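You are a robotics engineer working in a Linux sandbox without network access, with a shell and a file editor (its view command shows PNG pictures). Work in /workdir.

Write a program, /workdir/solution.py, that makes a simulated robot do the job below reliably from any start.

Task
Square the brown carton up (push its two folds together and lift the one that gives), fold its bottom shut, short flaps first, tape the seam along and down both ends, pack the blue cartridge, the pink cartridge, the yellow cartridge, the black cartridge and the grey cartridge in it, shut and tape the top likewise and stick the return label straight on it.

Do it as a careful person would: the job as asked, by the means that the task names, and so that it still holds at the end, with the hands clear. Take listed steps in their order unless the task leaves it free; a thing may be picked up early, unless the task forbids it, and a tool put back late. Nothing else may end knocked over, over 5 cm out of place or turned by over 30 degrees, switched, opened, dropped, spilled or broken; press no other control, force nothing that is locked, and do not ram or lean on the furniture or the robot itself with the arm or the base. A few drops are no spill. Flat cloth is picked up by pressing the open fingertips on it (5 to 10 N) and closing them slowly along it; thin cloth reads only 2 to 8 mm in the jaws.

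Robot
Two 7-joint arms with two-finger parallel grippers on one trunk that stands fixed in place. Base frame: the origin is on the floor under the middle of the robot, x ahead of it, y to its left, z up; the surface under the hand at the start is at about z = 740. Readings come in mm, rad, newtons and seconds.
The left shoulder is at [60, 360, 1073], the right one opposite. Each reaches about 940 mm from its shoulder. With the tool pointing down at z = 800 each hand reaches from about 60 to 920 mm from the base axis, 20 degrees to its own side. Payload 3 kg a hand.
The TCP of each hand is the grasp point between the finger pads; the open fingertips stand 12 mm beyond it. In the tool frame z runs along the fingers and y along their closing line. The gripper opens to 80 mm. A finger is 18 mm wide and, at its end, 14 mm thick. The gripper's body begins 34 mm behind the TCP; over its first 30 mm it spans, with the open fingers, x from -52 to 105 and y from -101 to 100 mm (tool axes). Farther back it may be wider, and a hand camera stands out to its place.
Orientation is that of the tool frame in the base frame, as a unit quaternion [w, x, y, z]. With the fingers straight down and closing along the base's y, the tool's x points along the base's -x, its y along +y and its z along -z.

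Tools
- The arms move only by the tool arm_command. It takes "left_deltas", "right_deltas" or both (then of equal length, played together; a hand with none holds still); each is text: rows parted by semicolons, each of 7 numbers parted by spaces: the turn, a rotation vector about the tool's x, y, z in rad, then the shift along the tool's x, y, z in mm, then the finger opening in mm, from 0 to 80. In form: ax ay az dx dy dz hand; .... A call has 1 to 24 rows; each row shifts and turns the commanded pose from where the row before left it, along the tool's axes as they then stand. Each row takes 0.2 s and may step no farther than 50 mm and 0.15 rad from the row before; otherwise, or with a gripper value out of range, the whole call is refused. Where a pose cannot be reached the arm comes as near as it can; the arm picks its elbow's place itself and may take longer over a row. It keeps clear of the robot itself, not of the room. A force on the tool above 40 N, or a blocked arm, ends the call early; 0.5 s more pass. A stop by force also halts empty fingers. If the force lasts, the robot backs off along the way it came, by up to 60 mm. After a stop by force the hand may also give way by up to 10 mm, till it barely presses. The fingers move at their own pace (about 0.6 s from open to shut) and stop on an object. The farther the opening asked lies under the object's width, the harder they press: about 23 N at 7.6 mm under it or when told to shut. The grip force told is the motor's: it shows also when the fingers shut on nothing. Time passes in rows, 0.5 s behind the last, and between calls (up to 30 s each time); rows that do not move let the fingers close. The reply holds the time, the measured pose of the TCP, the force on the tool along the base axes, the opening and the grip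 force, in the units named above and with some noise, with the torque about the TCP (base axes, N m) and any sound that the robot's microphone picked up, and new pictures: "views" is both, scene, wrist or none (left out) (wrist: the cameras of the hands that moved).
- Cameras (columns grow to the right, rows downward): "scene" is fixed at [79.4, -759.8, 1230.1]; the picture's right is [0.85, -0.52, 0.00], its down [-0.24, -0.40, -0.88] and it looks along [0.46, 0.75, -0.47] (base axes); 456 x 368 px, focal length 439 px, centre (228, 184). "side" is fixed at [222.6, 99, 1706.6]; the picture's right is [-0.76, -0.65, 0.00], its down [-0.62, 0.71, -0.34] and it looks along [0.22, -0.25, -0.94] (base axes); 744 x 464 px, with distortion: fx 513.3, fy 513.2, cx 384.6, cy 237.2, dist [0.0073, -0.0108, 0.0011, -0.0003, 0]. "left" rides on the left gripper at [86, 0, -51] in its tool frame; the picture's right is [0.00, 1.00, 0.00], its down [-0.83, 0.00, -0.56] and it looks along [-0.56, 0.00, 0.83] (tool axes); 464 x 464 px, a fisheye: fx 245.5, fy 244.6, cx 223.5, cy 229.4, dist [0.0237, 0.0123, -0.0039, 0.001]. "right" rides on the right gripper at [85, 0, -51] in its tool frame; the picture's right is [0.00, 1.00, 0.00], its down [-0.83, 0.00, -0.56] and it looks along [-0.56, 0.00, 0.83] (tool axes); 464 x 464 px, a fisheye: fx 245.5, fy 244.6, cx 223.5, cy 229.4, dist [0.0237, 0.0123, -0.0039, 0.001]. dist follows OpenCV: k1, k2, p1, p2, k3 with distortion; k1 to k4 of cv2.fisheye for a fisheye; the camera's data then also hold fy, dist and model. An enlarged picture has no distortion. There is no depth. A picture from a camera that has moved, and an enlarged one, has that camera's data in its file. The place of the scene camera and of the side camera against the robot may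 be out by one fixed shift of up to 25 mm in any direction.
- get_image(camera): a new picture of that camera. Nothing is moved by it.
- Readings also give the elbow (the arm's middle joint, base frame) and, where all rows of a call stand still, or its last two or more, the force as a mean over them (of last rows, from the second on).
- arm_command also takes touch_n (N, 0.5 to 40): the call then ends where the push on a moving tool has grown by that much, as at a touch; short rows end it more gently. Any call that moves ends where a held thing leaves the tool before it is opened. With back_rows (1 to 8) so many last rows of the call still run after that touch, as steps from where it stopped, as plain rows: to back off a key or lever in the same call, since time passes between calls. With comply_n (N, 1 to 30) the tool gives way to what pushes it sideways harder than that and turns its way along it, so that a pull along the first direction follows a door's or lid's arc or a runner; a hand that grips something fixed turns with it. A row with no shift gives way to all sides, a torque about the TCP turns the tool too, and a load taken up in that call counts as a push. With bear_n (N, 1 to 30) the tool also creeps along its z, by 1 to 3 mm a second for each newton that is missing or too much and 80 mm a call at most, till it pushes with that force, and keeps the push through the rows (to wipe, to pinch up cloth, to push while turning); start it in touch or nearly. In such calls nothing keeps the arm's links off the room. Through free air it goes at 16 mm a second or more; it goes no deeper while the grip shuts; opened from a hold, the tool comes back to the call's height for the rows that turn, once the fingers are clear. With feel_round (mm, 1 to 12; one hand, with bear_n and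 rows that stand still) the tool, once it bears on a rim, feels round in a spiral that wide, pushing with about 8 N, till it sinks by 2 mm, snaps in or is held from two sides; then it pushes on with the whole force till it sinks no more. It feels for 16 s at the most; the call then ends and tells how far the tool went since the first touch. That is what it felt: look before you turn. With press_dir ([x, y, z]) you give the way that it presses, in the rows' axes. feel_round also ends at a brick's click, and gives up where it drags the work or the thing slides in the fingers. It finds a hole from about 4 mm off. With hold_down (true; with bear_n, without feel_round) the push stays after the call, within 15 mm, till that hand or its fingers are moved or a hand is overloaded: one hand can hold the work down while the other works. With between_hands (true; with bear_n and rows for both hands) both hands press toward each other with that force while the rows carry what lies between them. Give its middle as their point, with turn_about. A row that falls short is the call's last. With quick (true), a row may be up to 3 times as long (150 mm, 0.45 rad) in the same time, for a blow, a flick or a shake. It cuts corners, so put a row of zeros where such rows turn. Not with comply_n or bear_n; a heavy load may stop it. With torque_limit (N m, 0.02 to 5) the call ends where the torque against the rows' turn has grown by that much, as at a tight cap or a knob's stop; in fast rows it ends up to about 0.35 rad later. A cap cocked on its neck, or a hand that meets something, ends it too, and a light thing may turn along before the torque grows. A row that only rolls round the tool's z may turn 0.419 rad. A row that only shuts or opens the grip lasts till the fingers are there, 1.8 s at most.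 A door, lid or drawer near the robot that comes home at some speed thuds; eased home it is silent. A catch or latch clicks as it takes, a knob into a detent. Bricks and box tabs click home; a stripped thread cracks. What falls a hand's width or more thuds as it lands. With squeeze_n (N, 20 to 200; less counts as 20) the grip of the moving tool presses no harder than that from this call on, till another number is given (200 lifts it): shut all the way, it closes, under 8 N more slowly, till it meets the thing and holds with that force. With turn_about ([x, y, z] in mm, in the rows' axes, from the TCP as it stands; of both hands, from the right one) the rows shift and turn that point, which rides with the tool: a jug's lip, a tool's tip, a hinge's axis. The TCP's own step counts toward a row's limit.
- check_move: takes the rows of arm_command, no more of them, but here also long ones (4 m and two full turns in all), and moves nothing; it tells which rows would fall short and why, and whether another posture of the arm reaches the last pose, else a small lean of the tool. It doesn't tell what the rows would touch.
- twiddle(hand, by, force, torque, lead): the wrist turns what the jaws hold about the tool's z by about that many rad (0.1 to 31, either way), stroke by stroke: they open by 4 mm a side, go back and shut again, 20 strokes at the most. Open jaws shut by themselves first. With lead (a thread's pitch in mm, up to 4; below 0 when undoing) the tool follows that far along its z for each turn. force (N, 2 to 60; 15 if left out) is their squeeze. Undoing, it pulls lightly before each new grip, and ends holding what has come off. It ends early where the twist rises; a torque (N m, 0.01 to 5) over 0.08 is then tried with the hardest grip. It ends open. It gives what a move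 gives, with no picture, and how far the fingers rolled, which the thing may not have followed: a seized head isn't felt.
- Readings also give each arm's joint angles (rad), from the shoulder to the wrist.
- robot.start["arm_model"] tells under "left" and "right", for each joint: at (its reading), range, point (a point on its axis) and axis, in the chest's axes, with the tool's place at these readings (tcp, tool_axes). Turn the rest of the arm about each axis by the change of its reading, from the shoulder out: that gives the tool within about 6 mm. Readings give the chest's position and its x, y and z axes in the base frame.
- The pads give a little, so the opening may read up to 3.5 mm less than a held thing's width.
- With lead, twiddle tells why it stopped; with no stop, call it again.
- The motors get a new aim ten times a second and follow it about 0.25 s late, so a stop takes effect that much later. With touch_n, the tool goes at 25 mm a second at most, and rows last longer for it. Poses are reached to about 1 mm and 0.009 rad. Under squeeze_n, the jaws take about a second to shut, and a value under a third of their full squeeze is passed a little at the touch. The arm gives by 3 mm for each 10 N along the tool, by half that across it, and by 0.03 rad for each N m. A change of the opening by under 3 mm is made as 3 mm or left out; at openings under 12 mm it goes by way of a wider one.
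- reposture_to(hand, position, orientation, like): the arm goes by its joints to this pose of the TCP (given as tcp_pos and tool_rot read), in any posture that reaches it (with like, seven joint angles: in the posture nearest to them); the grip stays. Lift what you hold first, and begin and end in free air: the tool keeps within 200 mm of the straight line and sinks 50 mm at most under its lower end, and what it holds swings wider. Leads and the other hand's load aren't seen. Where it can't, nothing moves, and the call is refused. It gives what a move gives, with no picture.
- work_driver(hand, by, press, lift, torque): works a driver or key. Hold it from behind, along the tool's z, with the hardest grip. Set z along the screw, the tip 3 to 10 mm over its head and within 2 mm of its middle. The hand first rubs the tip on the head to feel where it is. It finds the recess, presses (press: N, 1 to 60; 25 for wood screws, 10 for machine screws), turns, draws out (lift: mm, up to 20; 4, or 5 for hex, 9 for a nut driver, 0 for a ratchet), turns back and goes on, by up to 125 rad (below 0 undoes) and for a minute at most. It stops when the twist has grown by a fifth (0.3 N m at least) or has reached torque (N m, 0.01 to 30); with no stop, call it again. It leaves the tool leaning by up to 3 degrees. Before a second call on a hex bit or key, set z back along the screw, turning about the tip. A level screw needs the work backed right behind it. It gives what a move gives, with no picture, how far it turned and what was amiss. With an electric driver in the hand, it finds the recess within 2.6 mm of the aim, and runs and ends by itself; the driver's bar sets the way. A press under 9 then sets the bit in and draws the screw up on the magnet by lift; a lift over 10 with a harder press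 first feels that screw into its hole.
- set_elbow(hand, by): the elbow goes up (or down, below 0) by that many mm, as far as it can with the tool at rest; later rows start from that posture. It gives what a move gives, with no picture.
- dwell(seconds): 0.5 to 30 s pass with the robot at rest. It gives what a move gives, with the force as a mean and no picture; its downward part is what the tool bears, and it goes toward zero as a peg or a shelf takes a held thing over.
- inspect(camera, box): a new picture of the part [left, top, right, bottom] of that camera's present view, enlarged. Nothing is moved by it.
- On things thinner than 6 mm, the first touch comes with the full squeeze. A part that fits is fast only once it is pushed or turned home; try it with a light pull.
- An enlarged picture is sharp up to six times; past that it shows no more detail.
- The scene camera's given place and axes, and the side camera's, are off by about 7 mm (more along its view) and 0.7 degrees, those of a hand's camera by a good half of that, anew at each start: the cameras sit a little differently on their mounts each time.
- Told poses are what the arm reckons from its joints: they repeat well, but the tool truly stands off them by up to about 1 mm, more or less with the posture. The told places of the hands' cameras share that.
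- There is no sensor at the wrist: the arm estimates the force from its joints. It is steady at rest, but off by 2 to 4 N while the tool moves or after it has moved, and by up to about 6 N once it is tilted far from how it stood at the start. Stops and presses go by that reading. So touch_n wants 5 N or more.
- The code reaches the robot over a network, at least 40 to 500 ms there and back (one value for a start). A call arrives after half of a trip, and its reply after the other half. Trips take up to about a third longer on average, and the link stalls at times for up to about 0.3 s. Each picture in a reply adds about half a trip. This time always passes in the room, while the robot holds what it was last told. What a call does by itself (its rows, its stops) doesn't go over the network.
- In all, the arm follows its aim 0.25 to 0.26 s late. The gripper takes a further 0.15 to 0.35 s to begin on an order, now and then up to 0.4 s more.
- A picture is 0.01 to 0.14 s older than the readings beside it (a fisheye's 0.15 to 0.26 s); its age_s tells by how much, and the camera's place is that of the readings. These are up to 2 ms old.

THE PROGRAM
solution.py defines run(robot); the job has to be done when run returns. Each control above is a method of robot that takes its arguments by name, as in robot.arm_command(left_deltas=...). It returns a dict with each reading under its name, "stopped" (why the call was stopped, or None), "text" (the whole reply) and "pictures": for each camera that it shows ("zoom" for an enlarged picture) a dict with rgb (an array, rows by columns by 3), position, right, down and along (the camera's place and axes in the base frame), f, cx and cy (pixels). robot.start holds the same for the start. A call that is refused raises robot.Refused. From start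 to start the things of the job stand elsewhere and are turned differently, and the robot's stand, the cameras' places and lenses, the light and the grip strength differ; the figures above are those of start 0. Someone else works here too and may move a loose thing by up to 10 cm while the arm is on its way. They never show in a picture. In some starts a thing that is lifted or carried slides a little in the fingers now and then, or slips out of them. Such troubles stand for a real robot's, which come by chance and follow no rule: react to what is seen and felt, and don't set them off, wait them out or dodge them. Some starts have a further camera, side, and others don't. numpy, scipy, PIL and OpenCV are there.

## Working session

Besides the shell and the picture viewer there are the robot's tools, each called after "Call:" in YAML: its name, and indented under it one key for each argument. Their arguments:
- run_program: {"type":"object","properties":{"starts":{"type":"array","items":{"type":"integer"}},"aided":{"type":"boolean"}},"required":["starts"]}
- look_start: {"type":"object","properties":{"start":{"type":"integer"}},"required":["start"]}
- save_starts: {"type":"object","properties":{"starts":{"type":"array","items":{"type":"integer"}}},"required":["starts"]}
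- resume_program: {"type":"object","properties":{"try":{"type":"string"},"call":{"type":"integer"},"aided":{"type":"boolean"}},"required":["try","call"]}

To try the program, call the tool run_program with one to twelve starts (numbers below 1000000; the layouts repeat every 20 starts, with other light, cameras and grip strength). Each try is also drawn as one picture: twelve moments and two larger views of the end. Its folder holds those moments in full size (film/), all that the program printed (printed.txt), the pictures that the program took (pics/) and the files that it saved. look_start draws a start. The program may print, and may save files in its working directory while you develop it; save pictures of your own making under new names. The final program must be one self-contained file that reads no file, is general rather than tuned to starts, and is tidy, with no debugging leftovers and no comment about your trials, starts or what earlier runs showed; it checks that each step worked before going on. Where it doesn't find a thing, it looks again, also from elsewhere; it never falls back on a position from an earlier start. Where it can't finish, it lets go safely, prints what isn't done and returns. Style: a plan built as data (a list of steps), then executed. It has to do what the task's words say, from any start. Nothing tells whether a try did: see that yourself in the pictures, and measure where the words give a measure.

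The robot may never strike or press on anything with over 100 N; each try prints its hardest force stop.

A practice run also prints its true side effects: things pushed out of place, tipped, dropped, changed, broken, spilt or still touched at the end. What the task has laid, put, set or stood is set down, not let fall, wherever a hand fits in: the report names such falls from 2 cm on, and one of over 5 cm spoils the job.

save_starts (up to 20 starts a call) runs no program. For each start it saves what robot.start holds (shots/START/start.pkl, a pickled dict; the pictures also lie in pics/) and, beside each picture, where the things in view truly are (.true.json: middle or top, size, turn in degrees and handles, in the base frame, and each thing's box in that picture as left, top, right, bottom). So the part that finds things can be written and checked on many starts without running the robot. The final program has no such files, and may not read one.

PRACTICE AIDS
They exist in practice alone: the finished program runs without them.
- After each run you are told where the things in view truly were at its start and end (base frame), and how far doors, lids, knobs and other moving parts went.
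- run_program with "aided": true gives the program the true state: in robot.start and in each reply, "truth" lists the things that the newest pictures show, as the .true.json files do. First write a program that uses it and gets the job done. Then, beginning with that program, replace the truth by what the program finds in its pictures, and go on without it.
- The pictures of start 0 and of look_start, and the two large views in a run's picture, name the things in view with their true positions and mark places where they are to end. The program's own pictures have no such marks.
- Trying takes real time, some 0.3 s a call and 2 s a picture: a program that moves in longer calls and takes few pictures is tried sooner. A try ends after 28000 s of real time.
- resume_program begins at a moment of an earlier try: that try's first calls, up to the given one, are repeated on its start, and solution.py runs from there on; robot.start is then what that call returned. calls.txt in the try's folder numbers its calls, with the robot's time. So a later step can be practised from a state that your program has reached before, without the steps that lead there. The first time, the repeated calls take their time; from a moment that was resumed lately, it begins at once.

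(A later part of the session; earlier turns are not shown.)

```bash
cd /workdir; cat src/d_poses.py; cat src/f_run.py
```

```text
# ------------------------------------------------------------------ where the hands go

def pressing_flat(flat, lift):
    """Fingertips of both hands on top of the flat carton."""
    return {hand: tips_on(flat.at(110 * side, 0, TABLE + 11.3 + 1.3 * side + lift),
                          leaning(side * flat.u, 20 + 5 * side, -flat.u), 60, Z) for hand, side in SIDE.items()}


def fold_line(angle):
    """Where along the flat carton its rising fold is kept while it opens."""
    return (LENGTH + WIDTH) / 2 + np.interp(angle, [35, 60], [0, 20])


def backstop(flat, angle, squeeze):
    """The left hand against the fold that stays on the table."""
    tilt = np.interp(angle, [41, 85], [0, 33])
    u = fold_line(angle) - LENGTH - WIDTH * cos(angle) + squeeze
    height = TABLE + np.interp(angle, [28, 40], [2, 4.5]) + 18 * sin(tilt)
    return pose_with((-9, 0, TIP), flat.at(u, 0, height), leaning(-flat.u, tilt, -flat.u), 50)


def between_folds(flat, angle, squeeze):
    """Both hands against the two folds of the carton, which is opened to an angle."""
    fold = flat.at(fold_line(angle) - squeeze / 2, 0, TABLE + 9 + WIDTH * sin(angle))
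    return {'left': backstop(flat, angle, squeeze / 2), 'right': pose_with((-9, 0, 0), fold, axes(-Z, flat.u), 50)}


def astride_fold(flat, crease, angle, press, grip=16):
    """The right fingers astride the raised fold, whose wall is hinged at u = crease."""
    steep = np.interp(angle, [25, 55], [72, 60])
    inset = 16 / sin(steep) if angle < steep else 16 * (sin(steep) + cos(steep) * cos(angle) / sin(angle))
    u = crease + (WIDTH - press) * cos(angle) + CARD * sin(angle) - inset
    roof = flat.at(u, 0, TABLE + 2 * CARD + (WIDTH - press) * sin(angle))
    return pose_with((0, grip / 2, TIP), roof, leaning(flat.u, 90 - steep, -flat.w), grip)


def standing_up(tube, angle, goal, hand, skew):
    """A pinch on the upper bottom flap of the lying carton, and the way that stands it up at goal."""
    side = SIDE[hand]
    ahead = tube.w * cos(skew) - side * tube.u * sin(skew)
    flap = tube.at(WIDTH * cos(angle) + 50 * side, 10 - DEPTH / 2 - FLAP, TABLE + 1.5 * CARD + WIDTH * sin(angle))
    pinch = Pose(flap, axes(ahead, side * tube.u), 0)
    middle = tube.shifted(WIDTH / 2 * cos(angle))
    path = []
    for share in np.linspace(0, 1, 13):
        place, pitch = middle.toward(goal, share), 90 * share
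        R = turn(Z, place.yaw - tube.yaw) @ turn(tube.u, -pitch)
        height = TABLE + 15 + (CARD + WIDTH / 2) * cos(pitch) + (DEPTH / 2 + FLAP) * sin(pitch)
        offset = pinch.p - middle.at(z=TABLE + CARD + WIDTH / 2)
        path.append(Pose(place.at(z=height) + R @ offset, R @ pinch.R, 0))
    return pinch, path


def on_flap(hinge, inward, x, angle, reach, tilt, grip, face=1, gap=0):
    """The inner fingertip on the outer (face 1) or inner (face -1) side of a flap that leans inward by angle."""
    R = leaning(-inward, tilt, x)
    inner = np.sign(R[:, 1] @ inward)
    along = inward * sin(angle) + Z * cos(angle)
    normal = face * (Z * sin(angle) - inward * cos(angle))
    if face > 0 and angle < -tilt:
        edge = hinge + along * FLAP + normal * CARD / 2 - inward * gap
        return pose_with((0, inner * (grip / 2 + FINGER), TIP - 15), edge, R, grip)
    clear = (CARD if face > 0 else 0) + FINGER / 2 * abs(R[:, 1] @ normal) + gap
    return pose_with((0, inner * (grip + FINGER) / 2, TIP), hinge + along * reach + normal * clear, R, grip)


def on_short_flaps(box, rim, shear, angle, gap=0):
    across = box.w * sin(shear) + box.u * cos(shear)
    reach, tilt = np.interp(angle, [90, 130], [50, 42]), np.interp(angle, [110, 152], [25, 15])
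    return {hand: on_flap(box.at(side * LENGTH / 2, 0, rim - SHORT_DROP), -side * np.cross(across, Z), -across,
                          angle, reach, tilt, 80, gap=gap) for hand, side in SIDE.items()}


def on_long_flaps(box, rim, angle, gap=0):
    reach = np.interp(angle, [-15, 20, 70], [60, 48, 40])
    tilt, grip = np.interp(angle, [-20, 15], [15, 35]), np.interp(angle, [-70, -25], [10, 80])
    return {hand: on_flap(box.at(0, side * WIDTH / 2, rim), -side * box.w, side * box.u,
                          angle, reach, tilt, grip, gap=gap) for hand, side in SIDE.items()}


def inside_long_flaps(box, rim, angle, gap=0):
    tilt, grip = np.interp(angle, [-70, -30], [15, 25]), np.interp(angle, [-90, -30], [40, 80])
    return {hand: on_flap(box.at(0, side * WIDTH / 2, rim), -side * box.w, side * box.u,
                          angle, 55, tilt, grip, face=-1, gap=gap) for hand, side in SIDE.items()}


def squeezing(box, height, gap, ends, tilt):
    """Both hands against the end walls or the long walls of the carton."""
    across, half = (box.u, LENGTH / 2) if ends else (box.w, WIDTH / 2)
    return {hand: tips_on(box.at(z=height) + side * across * (half + CARD + gap),
                          leaning(side * across, tilt, side * across), 60, side * across)
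            for hand, side in SIDE.items()}


def rolling(box, height, gap, pitch, roll):
    """Both hands against the end walls, pitched down from level and rolled about the carton's length."""
    poses = {}
    for hand, side in SIDE.items():
        out = side * box.u
        R = turn(box.u, roll) @ leaning(out, 90 - pitch, out * sin(pitch) - Z * cos(pitch))
        poses[hand] = tips_on(box.at(side * (LENGTH / 2 + CARD + gap), 0, height), R, 60, out)
    return poses


def holding_down(box, rim, angle):
    """The left fingertips on the nearer long flap, clear of the seam."""
    spot = box.at(0, 22 * sin(angle) - CARD * cos(angle) - WIDTH / 2, rim + 22 * cos(angle) + CARD * sin(angle))
    return tips_on(spot, leaning(-box.w, 55, Z), 70, Z)


ROLLER = np.array([223.0, -32.0, 29.0])     # in the gun's frame: from the handle's middle, on the table
END = LENGTH / 2 + CARD + 12                # along the carton, where the roller's middle is as it touches an end wall
GUN_OUTLINE = (120, 25, 52), (-61, 0, 10), (223, -32, 12)      # circles round its roll, its butt and its roller
GUN_GRASP = Pose(np.array([54.0, 0.0, 30.0]), axes(-Z, -X), 0)


def gun_lying(place, grasp, lift=0):
    """The right hand on the gun that lies on the table."""
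    R = turn(Z, place.yaw)
    return Pose(place.at(z=TABLE + lift) + R @ grasp.p, R @ grasp.R, 0)


def gun_working(box, rim, grasp, along, height, lean, aside=0, bank=0):
    """The right hand with the gun's roller over the seam, its handle leaning ahead."""
    R = turn(box.u, bank) @ turn(box.w, lean) @ axes(box.w, -Z)
    return Pose(box.at(along, aside, rim + CARD + height) + R @ (grasp.p - ROLLER), R @ grasp.R, 0)


def cartridge_pinch(place):
    """A slanted pinch on one upper corner of a cartridge, so that its other end hangs low in the carton."""
    along = place.u * np.sign(place.u[1])
    return Pose(place.at(z=TABLE + 41) - 34 * along, leaning(-along, 27, along), 42)


def in_carton(box, hand, w, lift=0, grip=0):
    """A hand as deep in the open carton as it fits."""
    return Pose(box.at(-7 * SIDE[hand], w, TABLE + 75 + lift), axes(-Z, SIDE[hand] * box.u), grip)


def label_pinch(label, back, lift, grip):
    """The left fingers at the end of the label that stands out of its feeder."""
    return Pose(label.at(-46 - back, 0, TABLE + 78 + lift), leaning(-label.u, 30, -label.w), grip)


def laying(spot, back, lift, grip=0):
    """The left fingertips with the label's end, behind and above the spot that its middle is to lie on."""
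    return pose_with(TIP * Z, spot.at(-back, 0, RIM_UPRIGHT + CARD + lift), leaning(-spot.u, 45, -spot.w), grip)


def dabbing(spot, u, lift, grip=30):
    """The right fingertips on the label."""
    return tips_on(spot.at(u, 0, RIM_UPRIGHT + CARD + lift), leaning(spot.u, 25, spot.u), grip, Z)




def carry_out(job, plan, index=0):
    """Go through the plan; after trouble let go and take it up again. Returns the steps that are not done."""
    failures = Counter()
    while index < len(plan):
        step = plan[index]
        try:
            step.action(job, *step.arguments)
            index += 1
        except (Trouble, job.arms.robot.Refused) as trouble:
            print('Could not %s: %s' % (step.name, trouble))
            failures[index] += 1
            for _ in range(3):
                try:
                    job.let_go()
                    break
                except (Trouble, job.arms.robot.Refused) as trouble:
                    print('While letting go: %s' % trouble)
            if failures[index] == ATTEMPTS:
                break
            index -= step.back
    return plan[index:]


def run(robot):
    left = carry_out(Job(robot), PLAN)
    print('Not done: ' + '; '.join(step.name for step in left) if left else 'The carton is packed, taped and labelled.')
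```

```bash
cd /workdir; cat src/e_job.py
```

```text
# ------------------------------------------------------------------ the job

class Job:
    """The steps of the job. Each looks before it acts and checks afterwards; each may be tried again."""

    def __init__(self, robot):
        self.arms = Arms(robot)
        self.eyes = Eyes(robot, self.arms)
        self.carton = None          # as it was seen last
        self.seen = None            # the arms' reading at that time
        self.hopes = []             # what it may have become since
        self.put_back = None        # how to get rid of what a hand holds
        self.gun_home = None        # where the gun was first taken from
        self.grasp = GUN_GRASP      # the right hand in the gun's frame
        self.filled = 0.0

    def look(self):
        if self.seen is not self.arms.reading:
            self.carton = self.eyes.carton([*self.hopes, self.carton])
            self.seen, self.hopes = self.arms.reading, []
        return self.carton

    def let_go(self):
        """Set down what is held and take both hands up and away."""
        arms = self.arms
        put_back, self.put_back = self.put_back, None
        if put_back:
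            put_back()
        for hand in HANDS:
            if arms.aim[hand].grip < 12:
                arms.grip(hand, arms.width(hand) + 14)
        arms.rise(*HANDS)
        arms.park(*HANDS)

    def part_hands(self):
        left, right = (self.arms.aim[hand] for hand in HANDS)
        apart = 22 * unit((left.p - right.p) * [1, 1, 0])
        self.arms.move(left=left.moved(apart), right=right.moved(-apart), step=6, slack=30)

    def find_gun(self, guess):
        return self.eyes.find('tape gun', 'right', guess,
                              lambda gun: gun_lying(gun, GUN_GRASP, 170).opened(80), match_gun)

    def find_cartridge(self, colour, guess):
        return self.eyes.find(colour + ' cartridge', self.packer, guess,
                              lambda place: cartridge_pinch(place).moved(Z * 110).opened(80),
                              lambda view, spot: match_cartridge(colour, view, spot))

    def survey(self):
        views = self.eyes.survey()
        flat = Carton(Place(550, -250, -90), None, 1, 0, 0, 0, 0)
        middle = rough_place(views['right'][1::2], brown, lambda place: flat.centred(place).shape(),
                             flat.place, TABLE + 8, 420, range(-180, 0, 6))
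        self.carton = flat.centred(middle)
        self.feeder = rough_place(views['left'], navy, feeder_shape, Place(550, 200, 0), TABLE + 50, 320,
                                  range(-45, 45, 6))
        self.cartridges = cartridges(views['left'][-1], Place(550, 50, 0), 320, 2, range(-180, 0, 6))
        row = [self.cartridges[colour] for colour in COLOURS if colour in self.cartridges]
        require(len(row) > 1, 'the cartridges are not to be seen')
        self.tray = Place(*np.median(row, 0))
        beside = Place(middle.x, middle.y - 330, 0)
        self.gun = match_gun(views['right'][-1], beside) or self.find_gun(beside)
        self.left_limit = min(place.y for place in row) - 58
        self.right_limit = max(self.gun.at(u, w)[1] + radius for u, w, radius in GUN_OUTLINE)
        edge = table_edge(views['right'][-1], middle)
        spot = max(edge.x + 135, 435), self.left_limit - 240
        self.spot = Place(*spot, 0.6 * yaw_of(spot) - 90)
        self.packer = 'left' if self.spot.distance(Place(*self.arms.shoulder('left'))) < 750 else 'right'

    def centre_flat(self):
        arms, flat = self.arms, self.look().middle
        goal = Place(self.spot.x, (self.left_limit + self.right_limit) / 2 + 5, -90)
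        self.hopes = [self.carton.centred(goal)]
        way = [pressing_flat(flat.toward(goal, share), -2.5) for share in np.linspace(0, 1, 6)]
        arms.approach(**by_hand([pressing_flat(flat, 15), *way]))
        arms.move(**way[0], step=4, hold=2)
        arms.move(**by_hand(way[1:]), step=15, swing=0.05)
        arms.move(**pressing_flat(goal, 60))
        require(self.look().middle.near(goal, 12, 6), 'the flat carton did not slide along')

    def square(self):
        arms, flat = self.arms, self.look().place.shifted(WIDTH / 2)
        if self.carton.shear > 15:
            return
        self.hopes = [self.carton._replace(shear=30).centred(flat)]
        squeezes = {2: 23, 7: 23, 12: 20, 20: 14, 30: 10, 40: 7, 50: 6, 60: 5, 70: 5, 80: 5}
        opening = [between_folds(flat, angle, squeeze) for angle, squeeze in squeezes.items()]
        arms.approach(**by_hand([between_folds(flat, 2, -13), *opening]))
        self.put_back = self.part_hands
        arms.move(**opening[0], step=3, hold=2)
        arms.move(**opening[1], step=2, hold=1)
        arms.move(**by_hand(opening[2:]), step=6, hold=2)
        arms.move(**by_hand([between_folds(flat, angle, 0) for angle in (70, 60, 50, 40, 32, 25)]), step=10)
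        self.put_back = None
        arms.move(**between_folds(flat, 25, -16))
        require(self.look().shear > 15, 'the fold did not give')

    def overfold(self):
        """Fold the walls well past square, since the card springs back."""
        arms, tube = self.arms, self.look()
        if tube.shear > 72:
            return

        def crease(angle):
            return fold_line(angle) - WIDTH * cos(angle)

        flat, low = tube.place.shifted(LENGTH / 2 - crease(tube.shear)), tube.shear - 5
        self.hopes = [tube._replace(place=flat.shifted(crease(85) + 10 - LENGTH / 2), shear=82)]
        rising = [{'left': backstop(flat, angle, 0), 'right': astride_fold(flat, crease(angle), angle, 0)}
                  for angle in sweep(low, 85, 8)]
        presses = {92: 4.5, 100: 5.5, 110: 6, 120: 4, 128: 2, 135: 0}
        over = [astride_fold(flat, crease(85), angle, press) for angle, press in presses.items()]
        presses = {120: 1, 110: 3, 100: 4, 90: 4, 84: 1}
        back = [astride_fold(flat, crease(85) + 10, angle, press) for angle, press in presses.items()]
        start = {'left': backstop(flat, low, -10),
                 'right': astride_fold(flat, crease(low), low, 0, 45)}
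        arms.approach(left=[start['left'].moved(Z * 40), rising[-1]['left']], right=[start['right'].moved(Z * 50), *over])
        arms.move(**start, step=10)
        arms.move(**by_hand(rising[:1] * 3))
        arms.move(**by_hand(rising), step=5, hold=1)
        arms.move(right=astride_fold(flat, crease(85), 85, 5), step=3, hold=1)
        arms.shift(flat.u * -12, 'left', step=4)
        arms.shift(flat.u * -110 + Z * 200, 'left')
        arms.move(right=over, step=5)
        arms.wait(4)
        arms.move(right=back, step=6, hold=2)
        arms.shift(Z * 15 + flat.u * 8, 'right', step=3)
        require(self.look().shear > 72, 'the walls sprang back')

    def stand_up(self):
        if self.look().rim:
            return
        self.slide_to(Place(self.spot.x, min(-210, self.left_limit - 140), -90))
        arms, tube = self.arms, self.carton
        goal = self.spot if self.packer == 'left' else tube.middle
        self.hopes = [tube._replace(place=goal, rim=RIM_INVERTED)]
        pinch, way = standing_up(tube.place, tube.shear, goal, 'left', 20)
        ready = pinch.moved(-45 * pinch.R[:, 2]).opened(40)

        def set_down():
            arms.shift(Z * -40, 'left', step=3, touch=6)
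            arms.grip('left', 30)
            arms.shift(-30 * arms.aim['left'].R[:, 2], 'left')

        arms.park('right')
        arms.approach(left=[ready, *way])
        self.put_back = set_down
        arms.move(left=pinch.opened(40), step=12)
        require(1.5 < arms.grip('left', 0) < 6, 'the flap is not between the fingers')
        arms.move(left=way, step=25, swing=0.1)
        self.put_back = None
        set_down()
        require(self.look().rim, 'the carton does not stand')

    def fold_short(self):
        self.slide_to(self.spot)
        arms, (box, rim, shear) = self.arms, self.carton[:3]
        self.hopes = [self.carton.with_flaps(short=88)]
        way = [on_short_flaps(box, rim, np.interp(angle, [30, 90], [shear, 90]), angle) for angle in sweep(0, 156, 8)]
        arms.approach(**by_hand([on_short_flaps(box, rim, shear, 0, gap=20), *way]))
        arms.move(**by_hand(way), step=8)
        arms.wait(6)
        arms.move(**by_hand(way[:7:-1]), step=12)
        carton = self.look()
        require(min(carton.left, carton.right) > 40, 'a short flap stands up again')

    def fold_long(self):
        self.slide_to(self.spot)
        arms, carton = self.arms, self.carton
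        box, rim, start = carton.place, carton.rim, min(carton.near, carton.far)
        self.hopes = [carton.with_flaps(long=38)]
        way = [on_long_flaps(box, rim, angle) for angle in sweep(start, 99, 8)]
        arms.approach(**by_hand([on_long_flaps(box, rim, start, gap=15), *way]))
        arms.move(**by_hand(way), step=7)
        arms.wait(10)
        arms.move(**by_hand([on_long_flaps(box, rim, angle) for angle in sweep(90, 15, 10)]), step=12)
        carton = self.look()
        require(min(carton.near, carton.far) > 22, 'a long flap stands up again')

    def taping_place(self):
        """Where the carton has to stand for the right arm to run the gun over it and down both ends."""
        place = self.spot._replace(y=np.clip(-330, self.right_limit + 140, self.left_limit - 140))
        offset = place.at() - self.arms.shoulder('right')
        swing = np.interp(np.hypot(*offset[:2]), [370, 430, 480, 530, 580], [125, 116, 107, 85, 65])
        return place._replace(yaw=yaw_of(offset) + swing - 270)

    def slide_to(self, goal):
        """Slide and turn the carton on the table between both hands, unless it is there already."""
        arms, carton = self.arms, self.look()
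        if carton.middle.near(goal, 22, 7):
            return
        self.hopes = [carton.centred(goal)]
        height = carton.rim - 26 if carton.rim else TABLE + CARD + 0.8 * WIDTH * sin(carton.shear)
        offset = 0 if carton.rim else 0.3 * WIDTH * cos(carton.shear)
        places = [carton.middle.toward(goal, share).shifted(offset) for share in np.linspace(0, 1, 9)]
        flaps = {True: min(carton.left, carton.right), False: min(carton.near, carton.far)}
        tilts = {ends: 42 if carton.rim and angle < 25 else 15 for ends, angle in flaps.items()
                 if ends or carton.rim and angle > 25}
        ways = {ends: [squeezing(place, height, -2.5, ends, tilt) for place in places] for ends, tilt in tilts.items()}
        ends = min(ways, key=lambda ends: arms.strain(**by_hand(ways[ends][::4])))
        arms.approach(**by_hand([squeezing(places[0], height, 18, ends, tilts[ends]), *ways[ends]]))
        self.put_back = self.part_hands
        arms.move(**ways[ends][0], step=5, hold=2)
        arms.move(**by_hand(ways[ends]), step=20, swing=0.1, hold=2)
        self.put_back = None
        arms.move(**squeezing(places[-1], height, 20, ends, tilts[ends]), step=6)
        require(self.look().middle.near(goal, 22, 7), 'the carton did not slide along')

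    def take_gun(self):
        arms = self.arms
        self.slide_to(self.taping_place())
        arms.park('left')
        self.gun, self.grasp = self.find_gun(self.gun), GUN_GRASP
        self.gun_home = self.gun_home or self.gun
        grasp = gun_lying(self.gun, GUN_GRASP).opened(45)
        arms.move(right=grasp.moved(Z * 50))
        require(not arms.move(right=grasp, step=5, touch=8), 'the fingers met the gun on their way down')
        require(17 < arms.grip('right', 0) < 26, 'the handle is not between the fingers')
        self.put_back = self.lay_gun_down
        arms.shift(Z * 30, 'right', step=8)
        arms.rise('right')
        require(self.gun_sits_well(), 'the gun has slipped')

    def gun_sits_well(self):
        """Note how the gun has turned between the fingers, and tell whether it can still be worked."""
        droop = np.clip(gun_droop(self.eyes.view('right'), self.arms.pose('right')), -10, 22)
        self.grasp = self.grasp._replace(R=leaning(-X, droop, -X))
        return 17 < self.arms.width('right') < 26 and -10 < droop < 14

    def tape(self):
        """Shut the long flaps and tape them together, then run the tape up one end, along and down the other."""
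        arms, carton = self.arms, self.carton
        box, rim, start = carton.place, carton.rim, min(carton.near, carton.far, 74)
        self.hopes = [carton.with_flaps(short=90, long=90)]

        def poses(stations):
            return [gun_working(box, rim, self.grasp, *station) for station in stations]

        def run(*stations, step, swing=0.14):
            arms.move(right=poses(stations), step=step, swing=swing, hold=2)
            require(17 < arms.width('right') < 27, 'the gun has turned in the fingers')

        def bear_on_seam(hanging):
            for height in range(19, 0, -3):
                run((-104, height, 5), step=3)
                push = arms.force('right')[2] - hanging
                if push > 7:
                    self.grasp = self.grasp.moved(-X * (height - 10 + (push - 11) / 3))
                    return
            raise Trouble('the roller does not meet the seam')

        def along_and_down():
            run((-104, 10, 5), (106, 10, 5), step=8)
            run((106, 22, 5), (END + 6, 22, 65), (END + 6, -6, 65), step=10)
            run((END - 4, -12, 65), step=3)
            run((END - 4, -38, 65), step=3)
            run((END + 4, -50, 65), (END + 4, -50, 35), step=4, swing=0.08)
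            run((END + 40, -50, 35), (END + 40, 90, 10), (60, 130, 0), step=15)

        holding = [holding_down(box, rim, angle) for angle in sweep(start, 90, 8)]
        arms.approach(left=[holding[0].moved(Z * 15), *holding])
        arms.move(left=holding + [holding[-1].moved(Z * -9)], step=4, hold=2)
        arms.bring(rim + 330, right=poses([(0, 130, 0), (-END - 15, 60, -30), (-END, -35, -30), (-104, 10, 5),
                                           (106, 22, 5), (END + 6, 22, 65), (END - 4, -38, 65)]))
        require(self.gun_sits_well(), 'the gun has slipped')
        shutting = [(-104, 12 + FLAP * cos(angle), 5, WIDTH / 2 + 4 - FLAP * sin(angle)) for angle in sweep(start, 82, 8)]
        run((-104, shutting[0][1] + 20, *shutting[0][2:]), step=20)
        hanging = arms.force('right')[2]
        run(*shutting, step=5)
        bear_on_seam(hanging)
        along_and_down()
        require(self.gun_sits_well(), 'the gun has slipped')
        run((-END - 15, 90, -30), (-END - 12, -35, -30), step=20)
        run((-END + 7, -35, -30), step=3)
        run((-END + 7, -13, -30), step=3)
        run((-END - 5, -4, -30), (-END - 5, 25, -20), (-104, 25, 5), step=5)
        bear_on_seam(arms.force('right')[2])
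        along_and_down()

    def lay_gun_down(self):
        """Lay the gun in its place, or farther out if something is in the way."""
        arms, high = self.arms, self.carton.rim + 330
        arms.rise('right', height=high)
        arms.shift(Z * 50, 'left', step=10, slack=50)
        if arms.width('right') < 10:
            return
        for aside in (0, 110):
            self.gun = self.gun_home._replace(y=self.gun_home.y - aside)
            arms.bring(high, right=[gun_lying(self.gun, self.grasp)])
            arms.park('left')
            self.gun_sits_well()
            lying = gun_lying(self.gun, self.grasp)
            arms.move(right=arms.within_reach('right', lying.raised(SAFE)))
            if not arms.move(right=lying.moved(Z * 25), step=25, touch=8):
                break
        arms.move(right=lying.moved(Z * -10), step=3, touch=6)
        arms.grip('right', 45)
        arms.shift(Z * 50, 'right', step=15)

    def return_gun(self):
        self.lay_gun_down()
        self.put_back = None
        self.gun = self.find_gun(self.gun)
        require(self.gun.near(self.gun_home, 30, 15), 'the gun does not lie in its place')

    def check_tape(self):
        self.slide_to(self.spot)
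        arms, carton = self.arms, self.carton
        require(min(carton.near, carton.far) > 70, 'the tape does not hold the flaps')
        views = self.eyes.look(**{hand: looking(carton.place.shifted(yaw=90 + 90 * side), 300, carton.rim - TABLE + 190)
                                  for hand, side in SIDE.items()})
        self.seen = arms.reading
        bare = [name for name, contrast in tape_contrasts(views, carton.place, carton.rim).items() if contrast < 0.25]
        require(not bare, 'there is no tape on ' + ', '.join(bare))

    def flip(self):
        arms, box, goal = self.arms, self.look().place, self.spot
        if self.carton.rim == RIM_UPRIGHT:
            return
        self.hopes = [Carton(goal, RIM_UPRIGHT, 90, 0, 0, 0, 0)]
        low, high, down = RIM_INVERTED + CARD - 62, TABLE + 195, TABLE + 62
        options = []
        for roll in (180, -180):
            way = [rolling(box, np.interp(pitch, [0, 45], [high, low + 25]), -3, pitch, 0) for pitch in (45, 30, 15, 0)]
            way += [rolling(box.toward(goal, share), high, -3, 0, roll * share) for share in np.linspace(0, 1, 13)[1:]]
            way += [rolling(goal, np.interp(pitch, [-25, 0], [down + 25, high]), -3, pitch, roll) for pitch in (-12, -25)]
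            options.append((arms.strain(**by_hand(way[::2])), roll, way))
        _, roll, way = min(options, key=lambda option: option[0])
        start = rolling(box, low, -3, 45, 0)

        def turn_back():
            done = np.argmax([np.trace(pair['left'].R.T @ arms.aim['left'].R) for pair in way])
            arms.move(**by_hand([*way[done::-1], start]), step=10, slack=30)
            self.part_hands()

        arms.approach(**by_hand([rolling(box, low, 18, 45, 0), *way]))
        self.put_back = turn_back
        arms.move(**start, step=5, hold=2)
        arms.move(**by_hand(way), step=20, swing=0.12, hold=2, slack=15)
        self.put_back = self.part_hands
        arms.move(**rolling(goal, down, -3, -25, roll), step=4, hold=2)
        self.put_back = None
        arms.move(**by_hand([rolling(goal, down + rise, gap, -25, roll) for rise, gap in ((0, 5), (25, 25))]), step=6)
        arms.rise(*HANDS)
        require(self.look().rim == RIM_UPRIGHT, 'the carton does not stand on its bottom')

    def spread(self):
        self.slide_to(self.spot)
        arms, carton = self.arms, self.carton
        box, rim, start = carton.place, carton.rim, max(carton.near, carton.far)
        self.hopes = [carton.with_flaps(long=-82)]
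        way = [inside_long_flaps(box, rim, angle) for angle in sweep(start, -140, 8)]
        arms.approach(**by_hand([inside_long_flaps(box, rim, start, gap=18), *way]))
        arms.move(**by_hand(way), step=8)
        arms.wait(6)
        arms.move(**by_hand([inside_long_flaps(box, rim, angle) for angle in sweep(-132, -60, 8)]), step=12)
        carton = self.look()
        require(max(carton.near, carton.far) < -70, 'a long flap stands up again')

    def pack(self, colour, entry, slot):
        arms, box, hand = self.arms, self.look().place, self.packer
        arms.park(*set(HANDS) - {hand})
        self.cartridges[colour] = self.find_cartridge(colour, self.cartridges.get(colour, self.tray))
        pinch = cartridge_pinch(self.cartridges[colour])

        def put_back():
            if arms.width(hand) > 10:
                arms.approach(**{hand: [pinch.moved(Z * 30).opened(0)]})
                arms.move(**{hand: pinch.opened(0)}, step=4, touch=6)

        arms.move(**{hand: pinch.moved(Z * 40)})
        require(not arms.move(**{hand: pinch}, step=5, touch=8), 'the fingers met something on their way down')
        require(20 < arms.grip(hand, 0) < 27, 'the cartridge is not between the fingers')
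        self.put_back = put_back
        arms.shift(Z * 50, hand, step=12)
        arms.approach(**{hand: [in_carton(box, hand, entry, 50), in_carton(box, hand, slot)]})
        arms.move(**{hand: in_carton(box, hand, entry, 2)}, step=8)
        arms.move(**{hand: [in_carton(box, hand, slot, 2), in_carton(box, hand, slot)]}, step=5, hold=1)
        require(arms.width(hand) > 20, 'the cartridge has slipped')
        self.put_back = None
        arms.grip(hand, 33)
        arms.move(**{hand: in_carton(box, hand, slot / 2, 60, 33)}, step=15)
        view = self.eyes.look(**{hand: in_carton(box, hand, 0, 200, 80).moved(-SIDE[hand] * box.u * 70)})[hand]
        before, self.filled = self.filled, contents([view], box)

    def stick_label(self):
        arms, spot = self.arms, self.look().place.shifted(w=-44)
        arms.park('right')
        label = self.eyes.find('label', 'left', self.feeder.shifted(-33), lambda place: looking(place, 125, 275),
                               match_label)
        pinch = [label_pinch(label, *way) for way in ((19, 22, 40), (0, 0, 40), (-2, 3, 25), (-3, 7, 12), (-3, 13, 0))]
        arms.approach(TABLE + 260, left=pinch)
        arms.move(left=pinch[1], step=8, hold=1)
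        arms.move(left=pinch[2:], hold=5)
        arms.move(left=[label_pinch(label, -10, 42, 0), label_pinch(label, -30, 107, 0)], step=5, hold=2)
        arc = [laying(spot, np.sqrt(92 ** 2 - lift ** 2) - 50, lift) for lift in (72, 62, 50, 40, 30, 20, 12)]
        arms.approach(TABLE + 260, left=[laying(spot, 20, 95), *arc])
        arms.move(left=arc, step=5, hold=2)
        arms.approach(TABLE + 260, right=[dabbing(spot, 30, 20), dabbing(spot, -48, 0)])
        arms.move(right=dabbing(spot, 30, -4), step=4, hold=2)
        arms.move(left=laying(spot, 42, 14, 8), step=2, hold=5)
        arms.move(left=[laying(spot, 60, 14, 8), laying(spot, 80, 40, 8)], step=3, hold=2)
        arms.move(left=laying(spot, 160, 200, 8))
        arms.shift(Z * 12, 'right')
        for grip, rows in ((10, (36, 14, -8, -30, -50)), (40, (-50, -30, -8, 14, 36))):
            arms.move(right=[dabbing(spot, u, lift, grip) for u in rows for lift in (8, -4, -4, -4, 8)], step=8)
        arms.park('left')
        view = self.eyes.look(right=looking(spot.shifted(yaw=105), 30, 330))['right']
        label = match_label(view, spot, RIM_UPRIGHT + CARD)
        require(label and label.near(spot, 25, 8), 'the label does not lie straight on the carton')

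    def finish(self):
        self.arms.park(*HANDS)


Step = namedtuple('Step', 'name action arguments back', defaults=((), 0))   # back: steps to redo if it fails


def shutting(part):
    return [Step('fold the short %s flaps' % part, Job.fold_short),
            Step('fold the long %s flaps' % part, Job.fold_long, back=1),
            Step('take the tape gun for the %s' % part, Job.take_gun),
            Step('tape the %s' % part, Job.tape, back=1),
            Step('put the tape gun back after the %s' % part, Job.return_gun, back=2),
            Step('check the tape on the %s' % part, Job.check_tape, back=3)]


PLAN = [
    Step('find the things', Job.survey),
    Step('slide the flat carton clear', Job.centre_flat),
    Step('push the folds together and open the carton', Job.square),
    Step('square the carton', Job.overfold, back=1),
    Step('stand the carton bottom up', Job.stand_up, back=2),
    *shutting('bottom'),
    Step('turn the carton over', Job.flip),
    Step('spread the long top flaps', Job.spread),
    Step('pack the blue cartridge', Job.pack, ('blue', 30, 30)),
    Step('pack the pink cartridge', Job.pack, ('pink', -1, 32)),
    Step('pack the yellow cartridge', Job.pack, ('yellow', -30, -30)),
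    Step('pack the black cartridge', Job.pack, ('black', 1, -32)),
    Step('pack the grey cartridge', Job.pack, ('grey', 0, 0)),
    *shutting('top'),
    Step('stick the label on', Job.stick_label),
    Step('take the hands clear', Job.finish),
]
```

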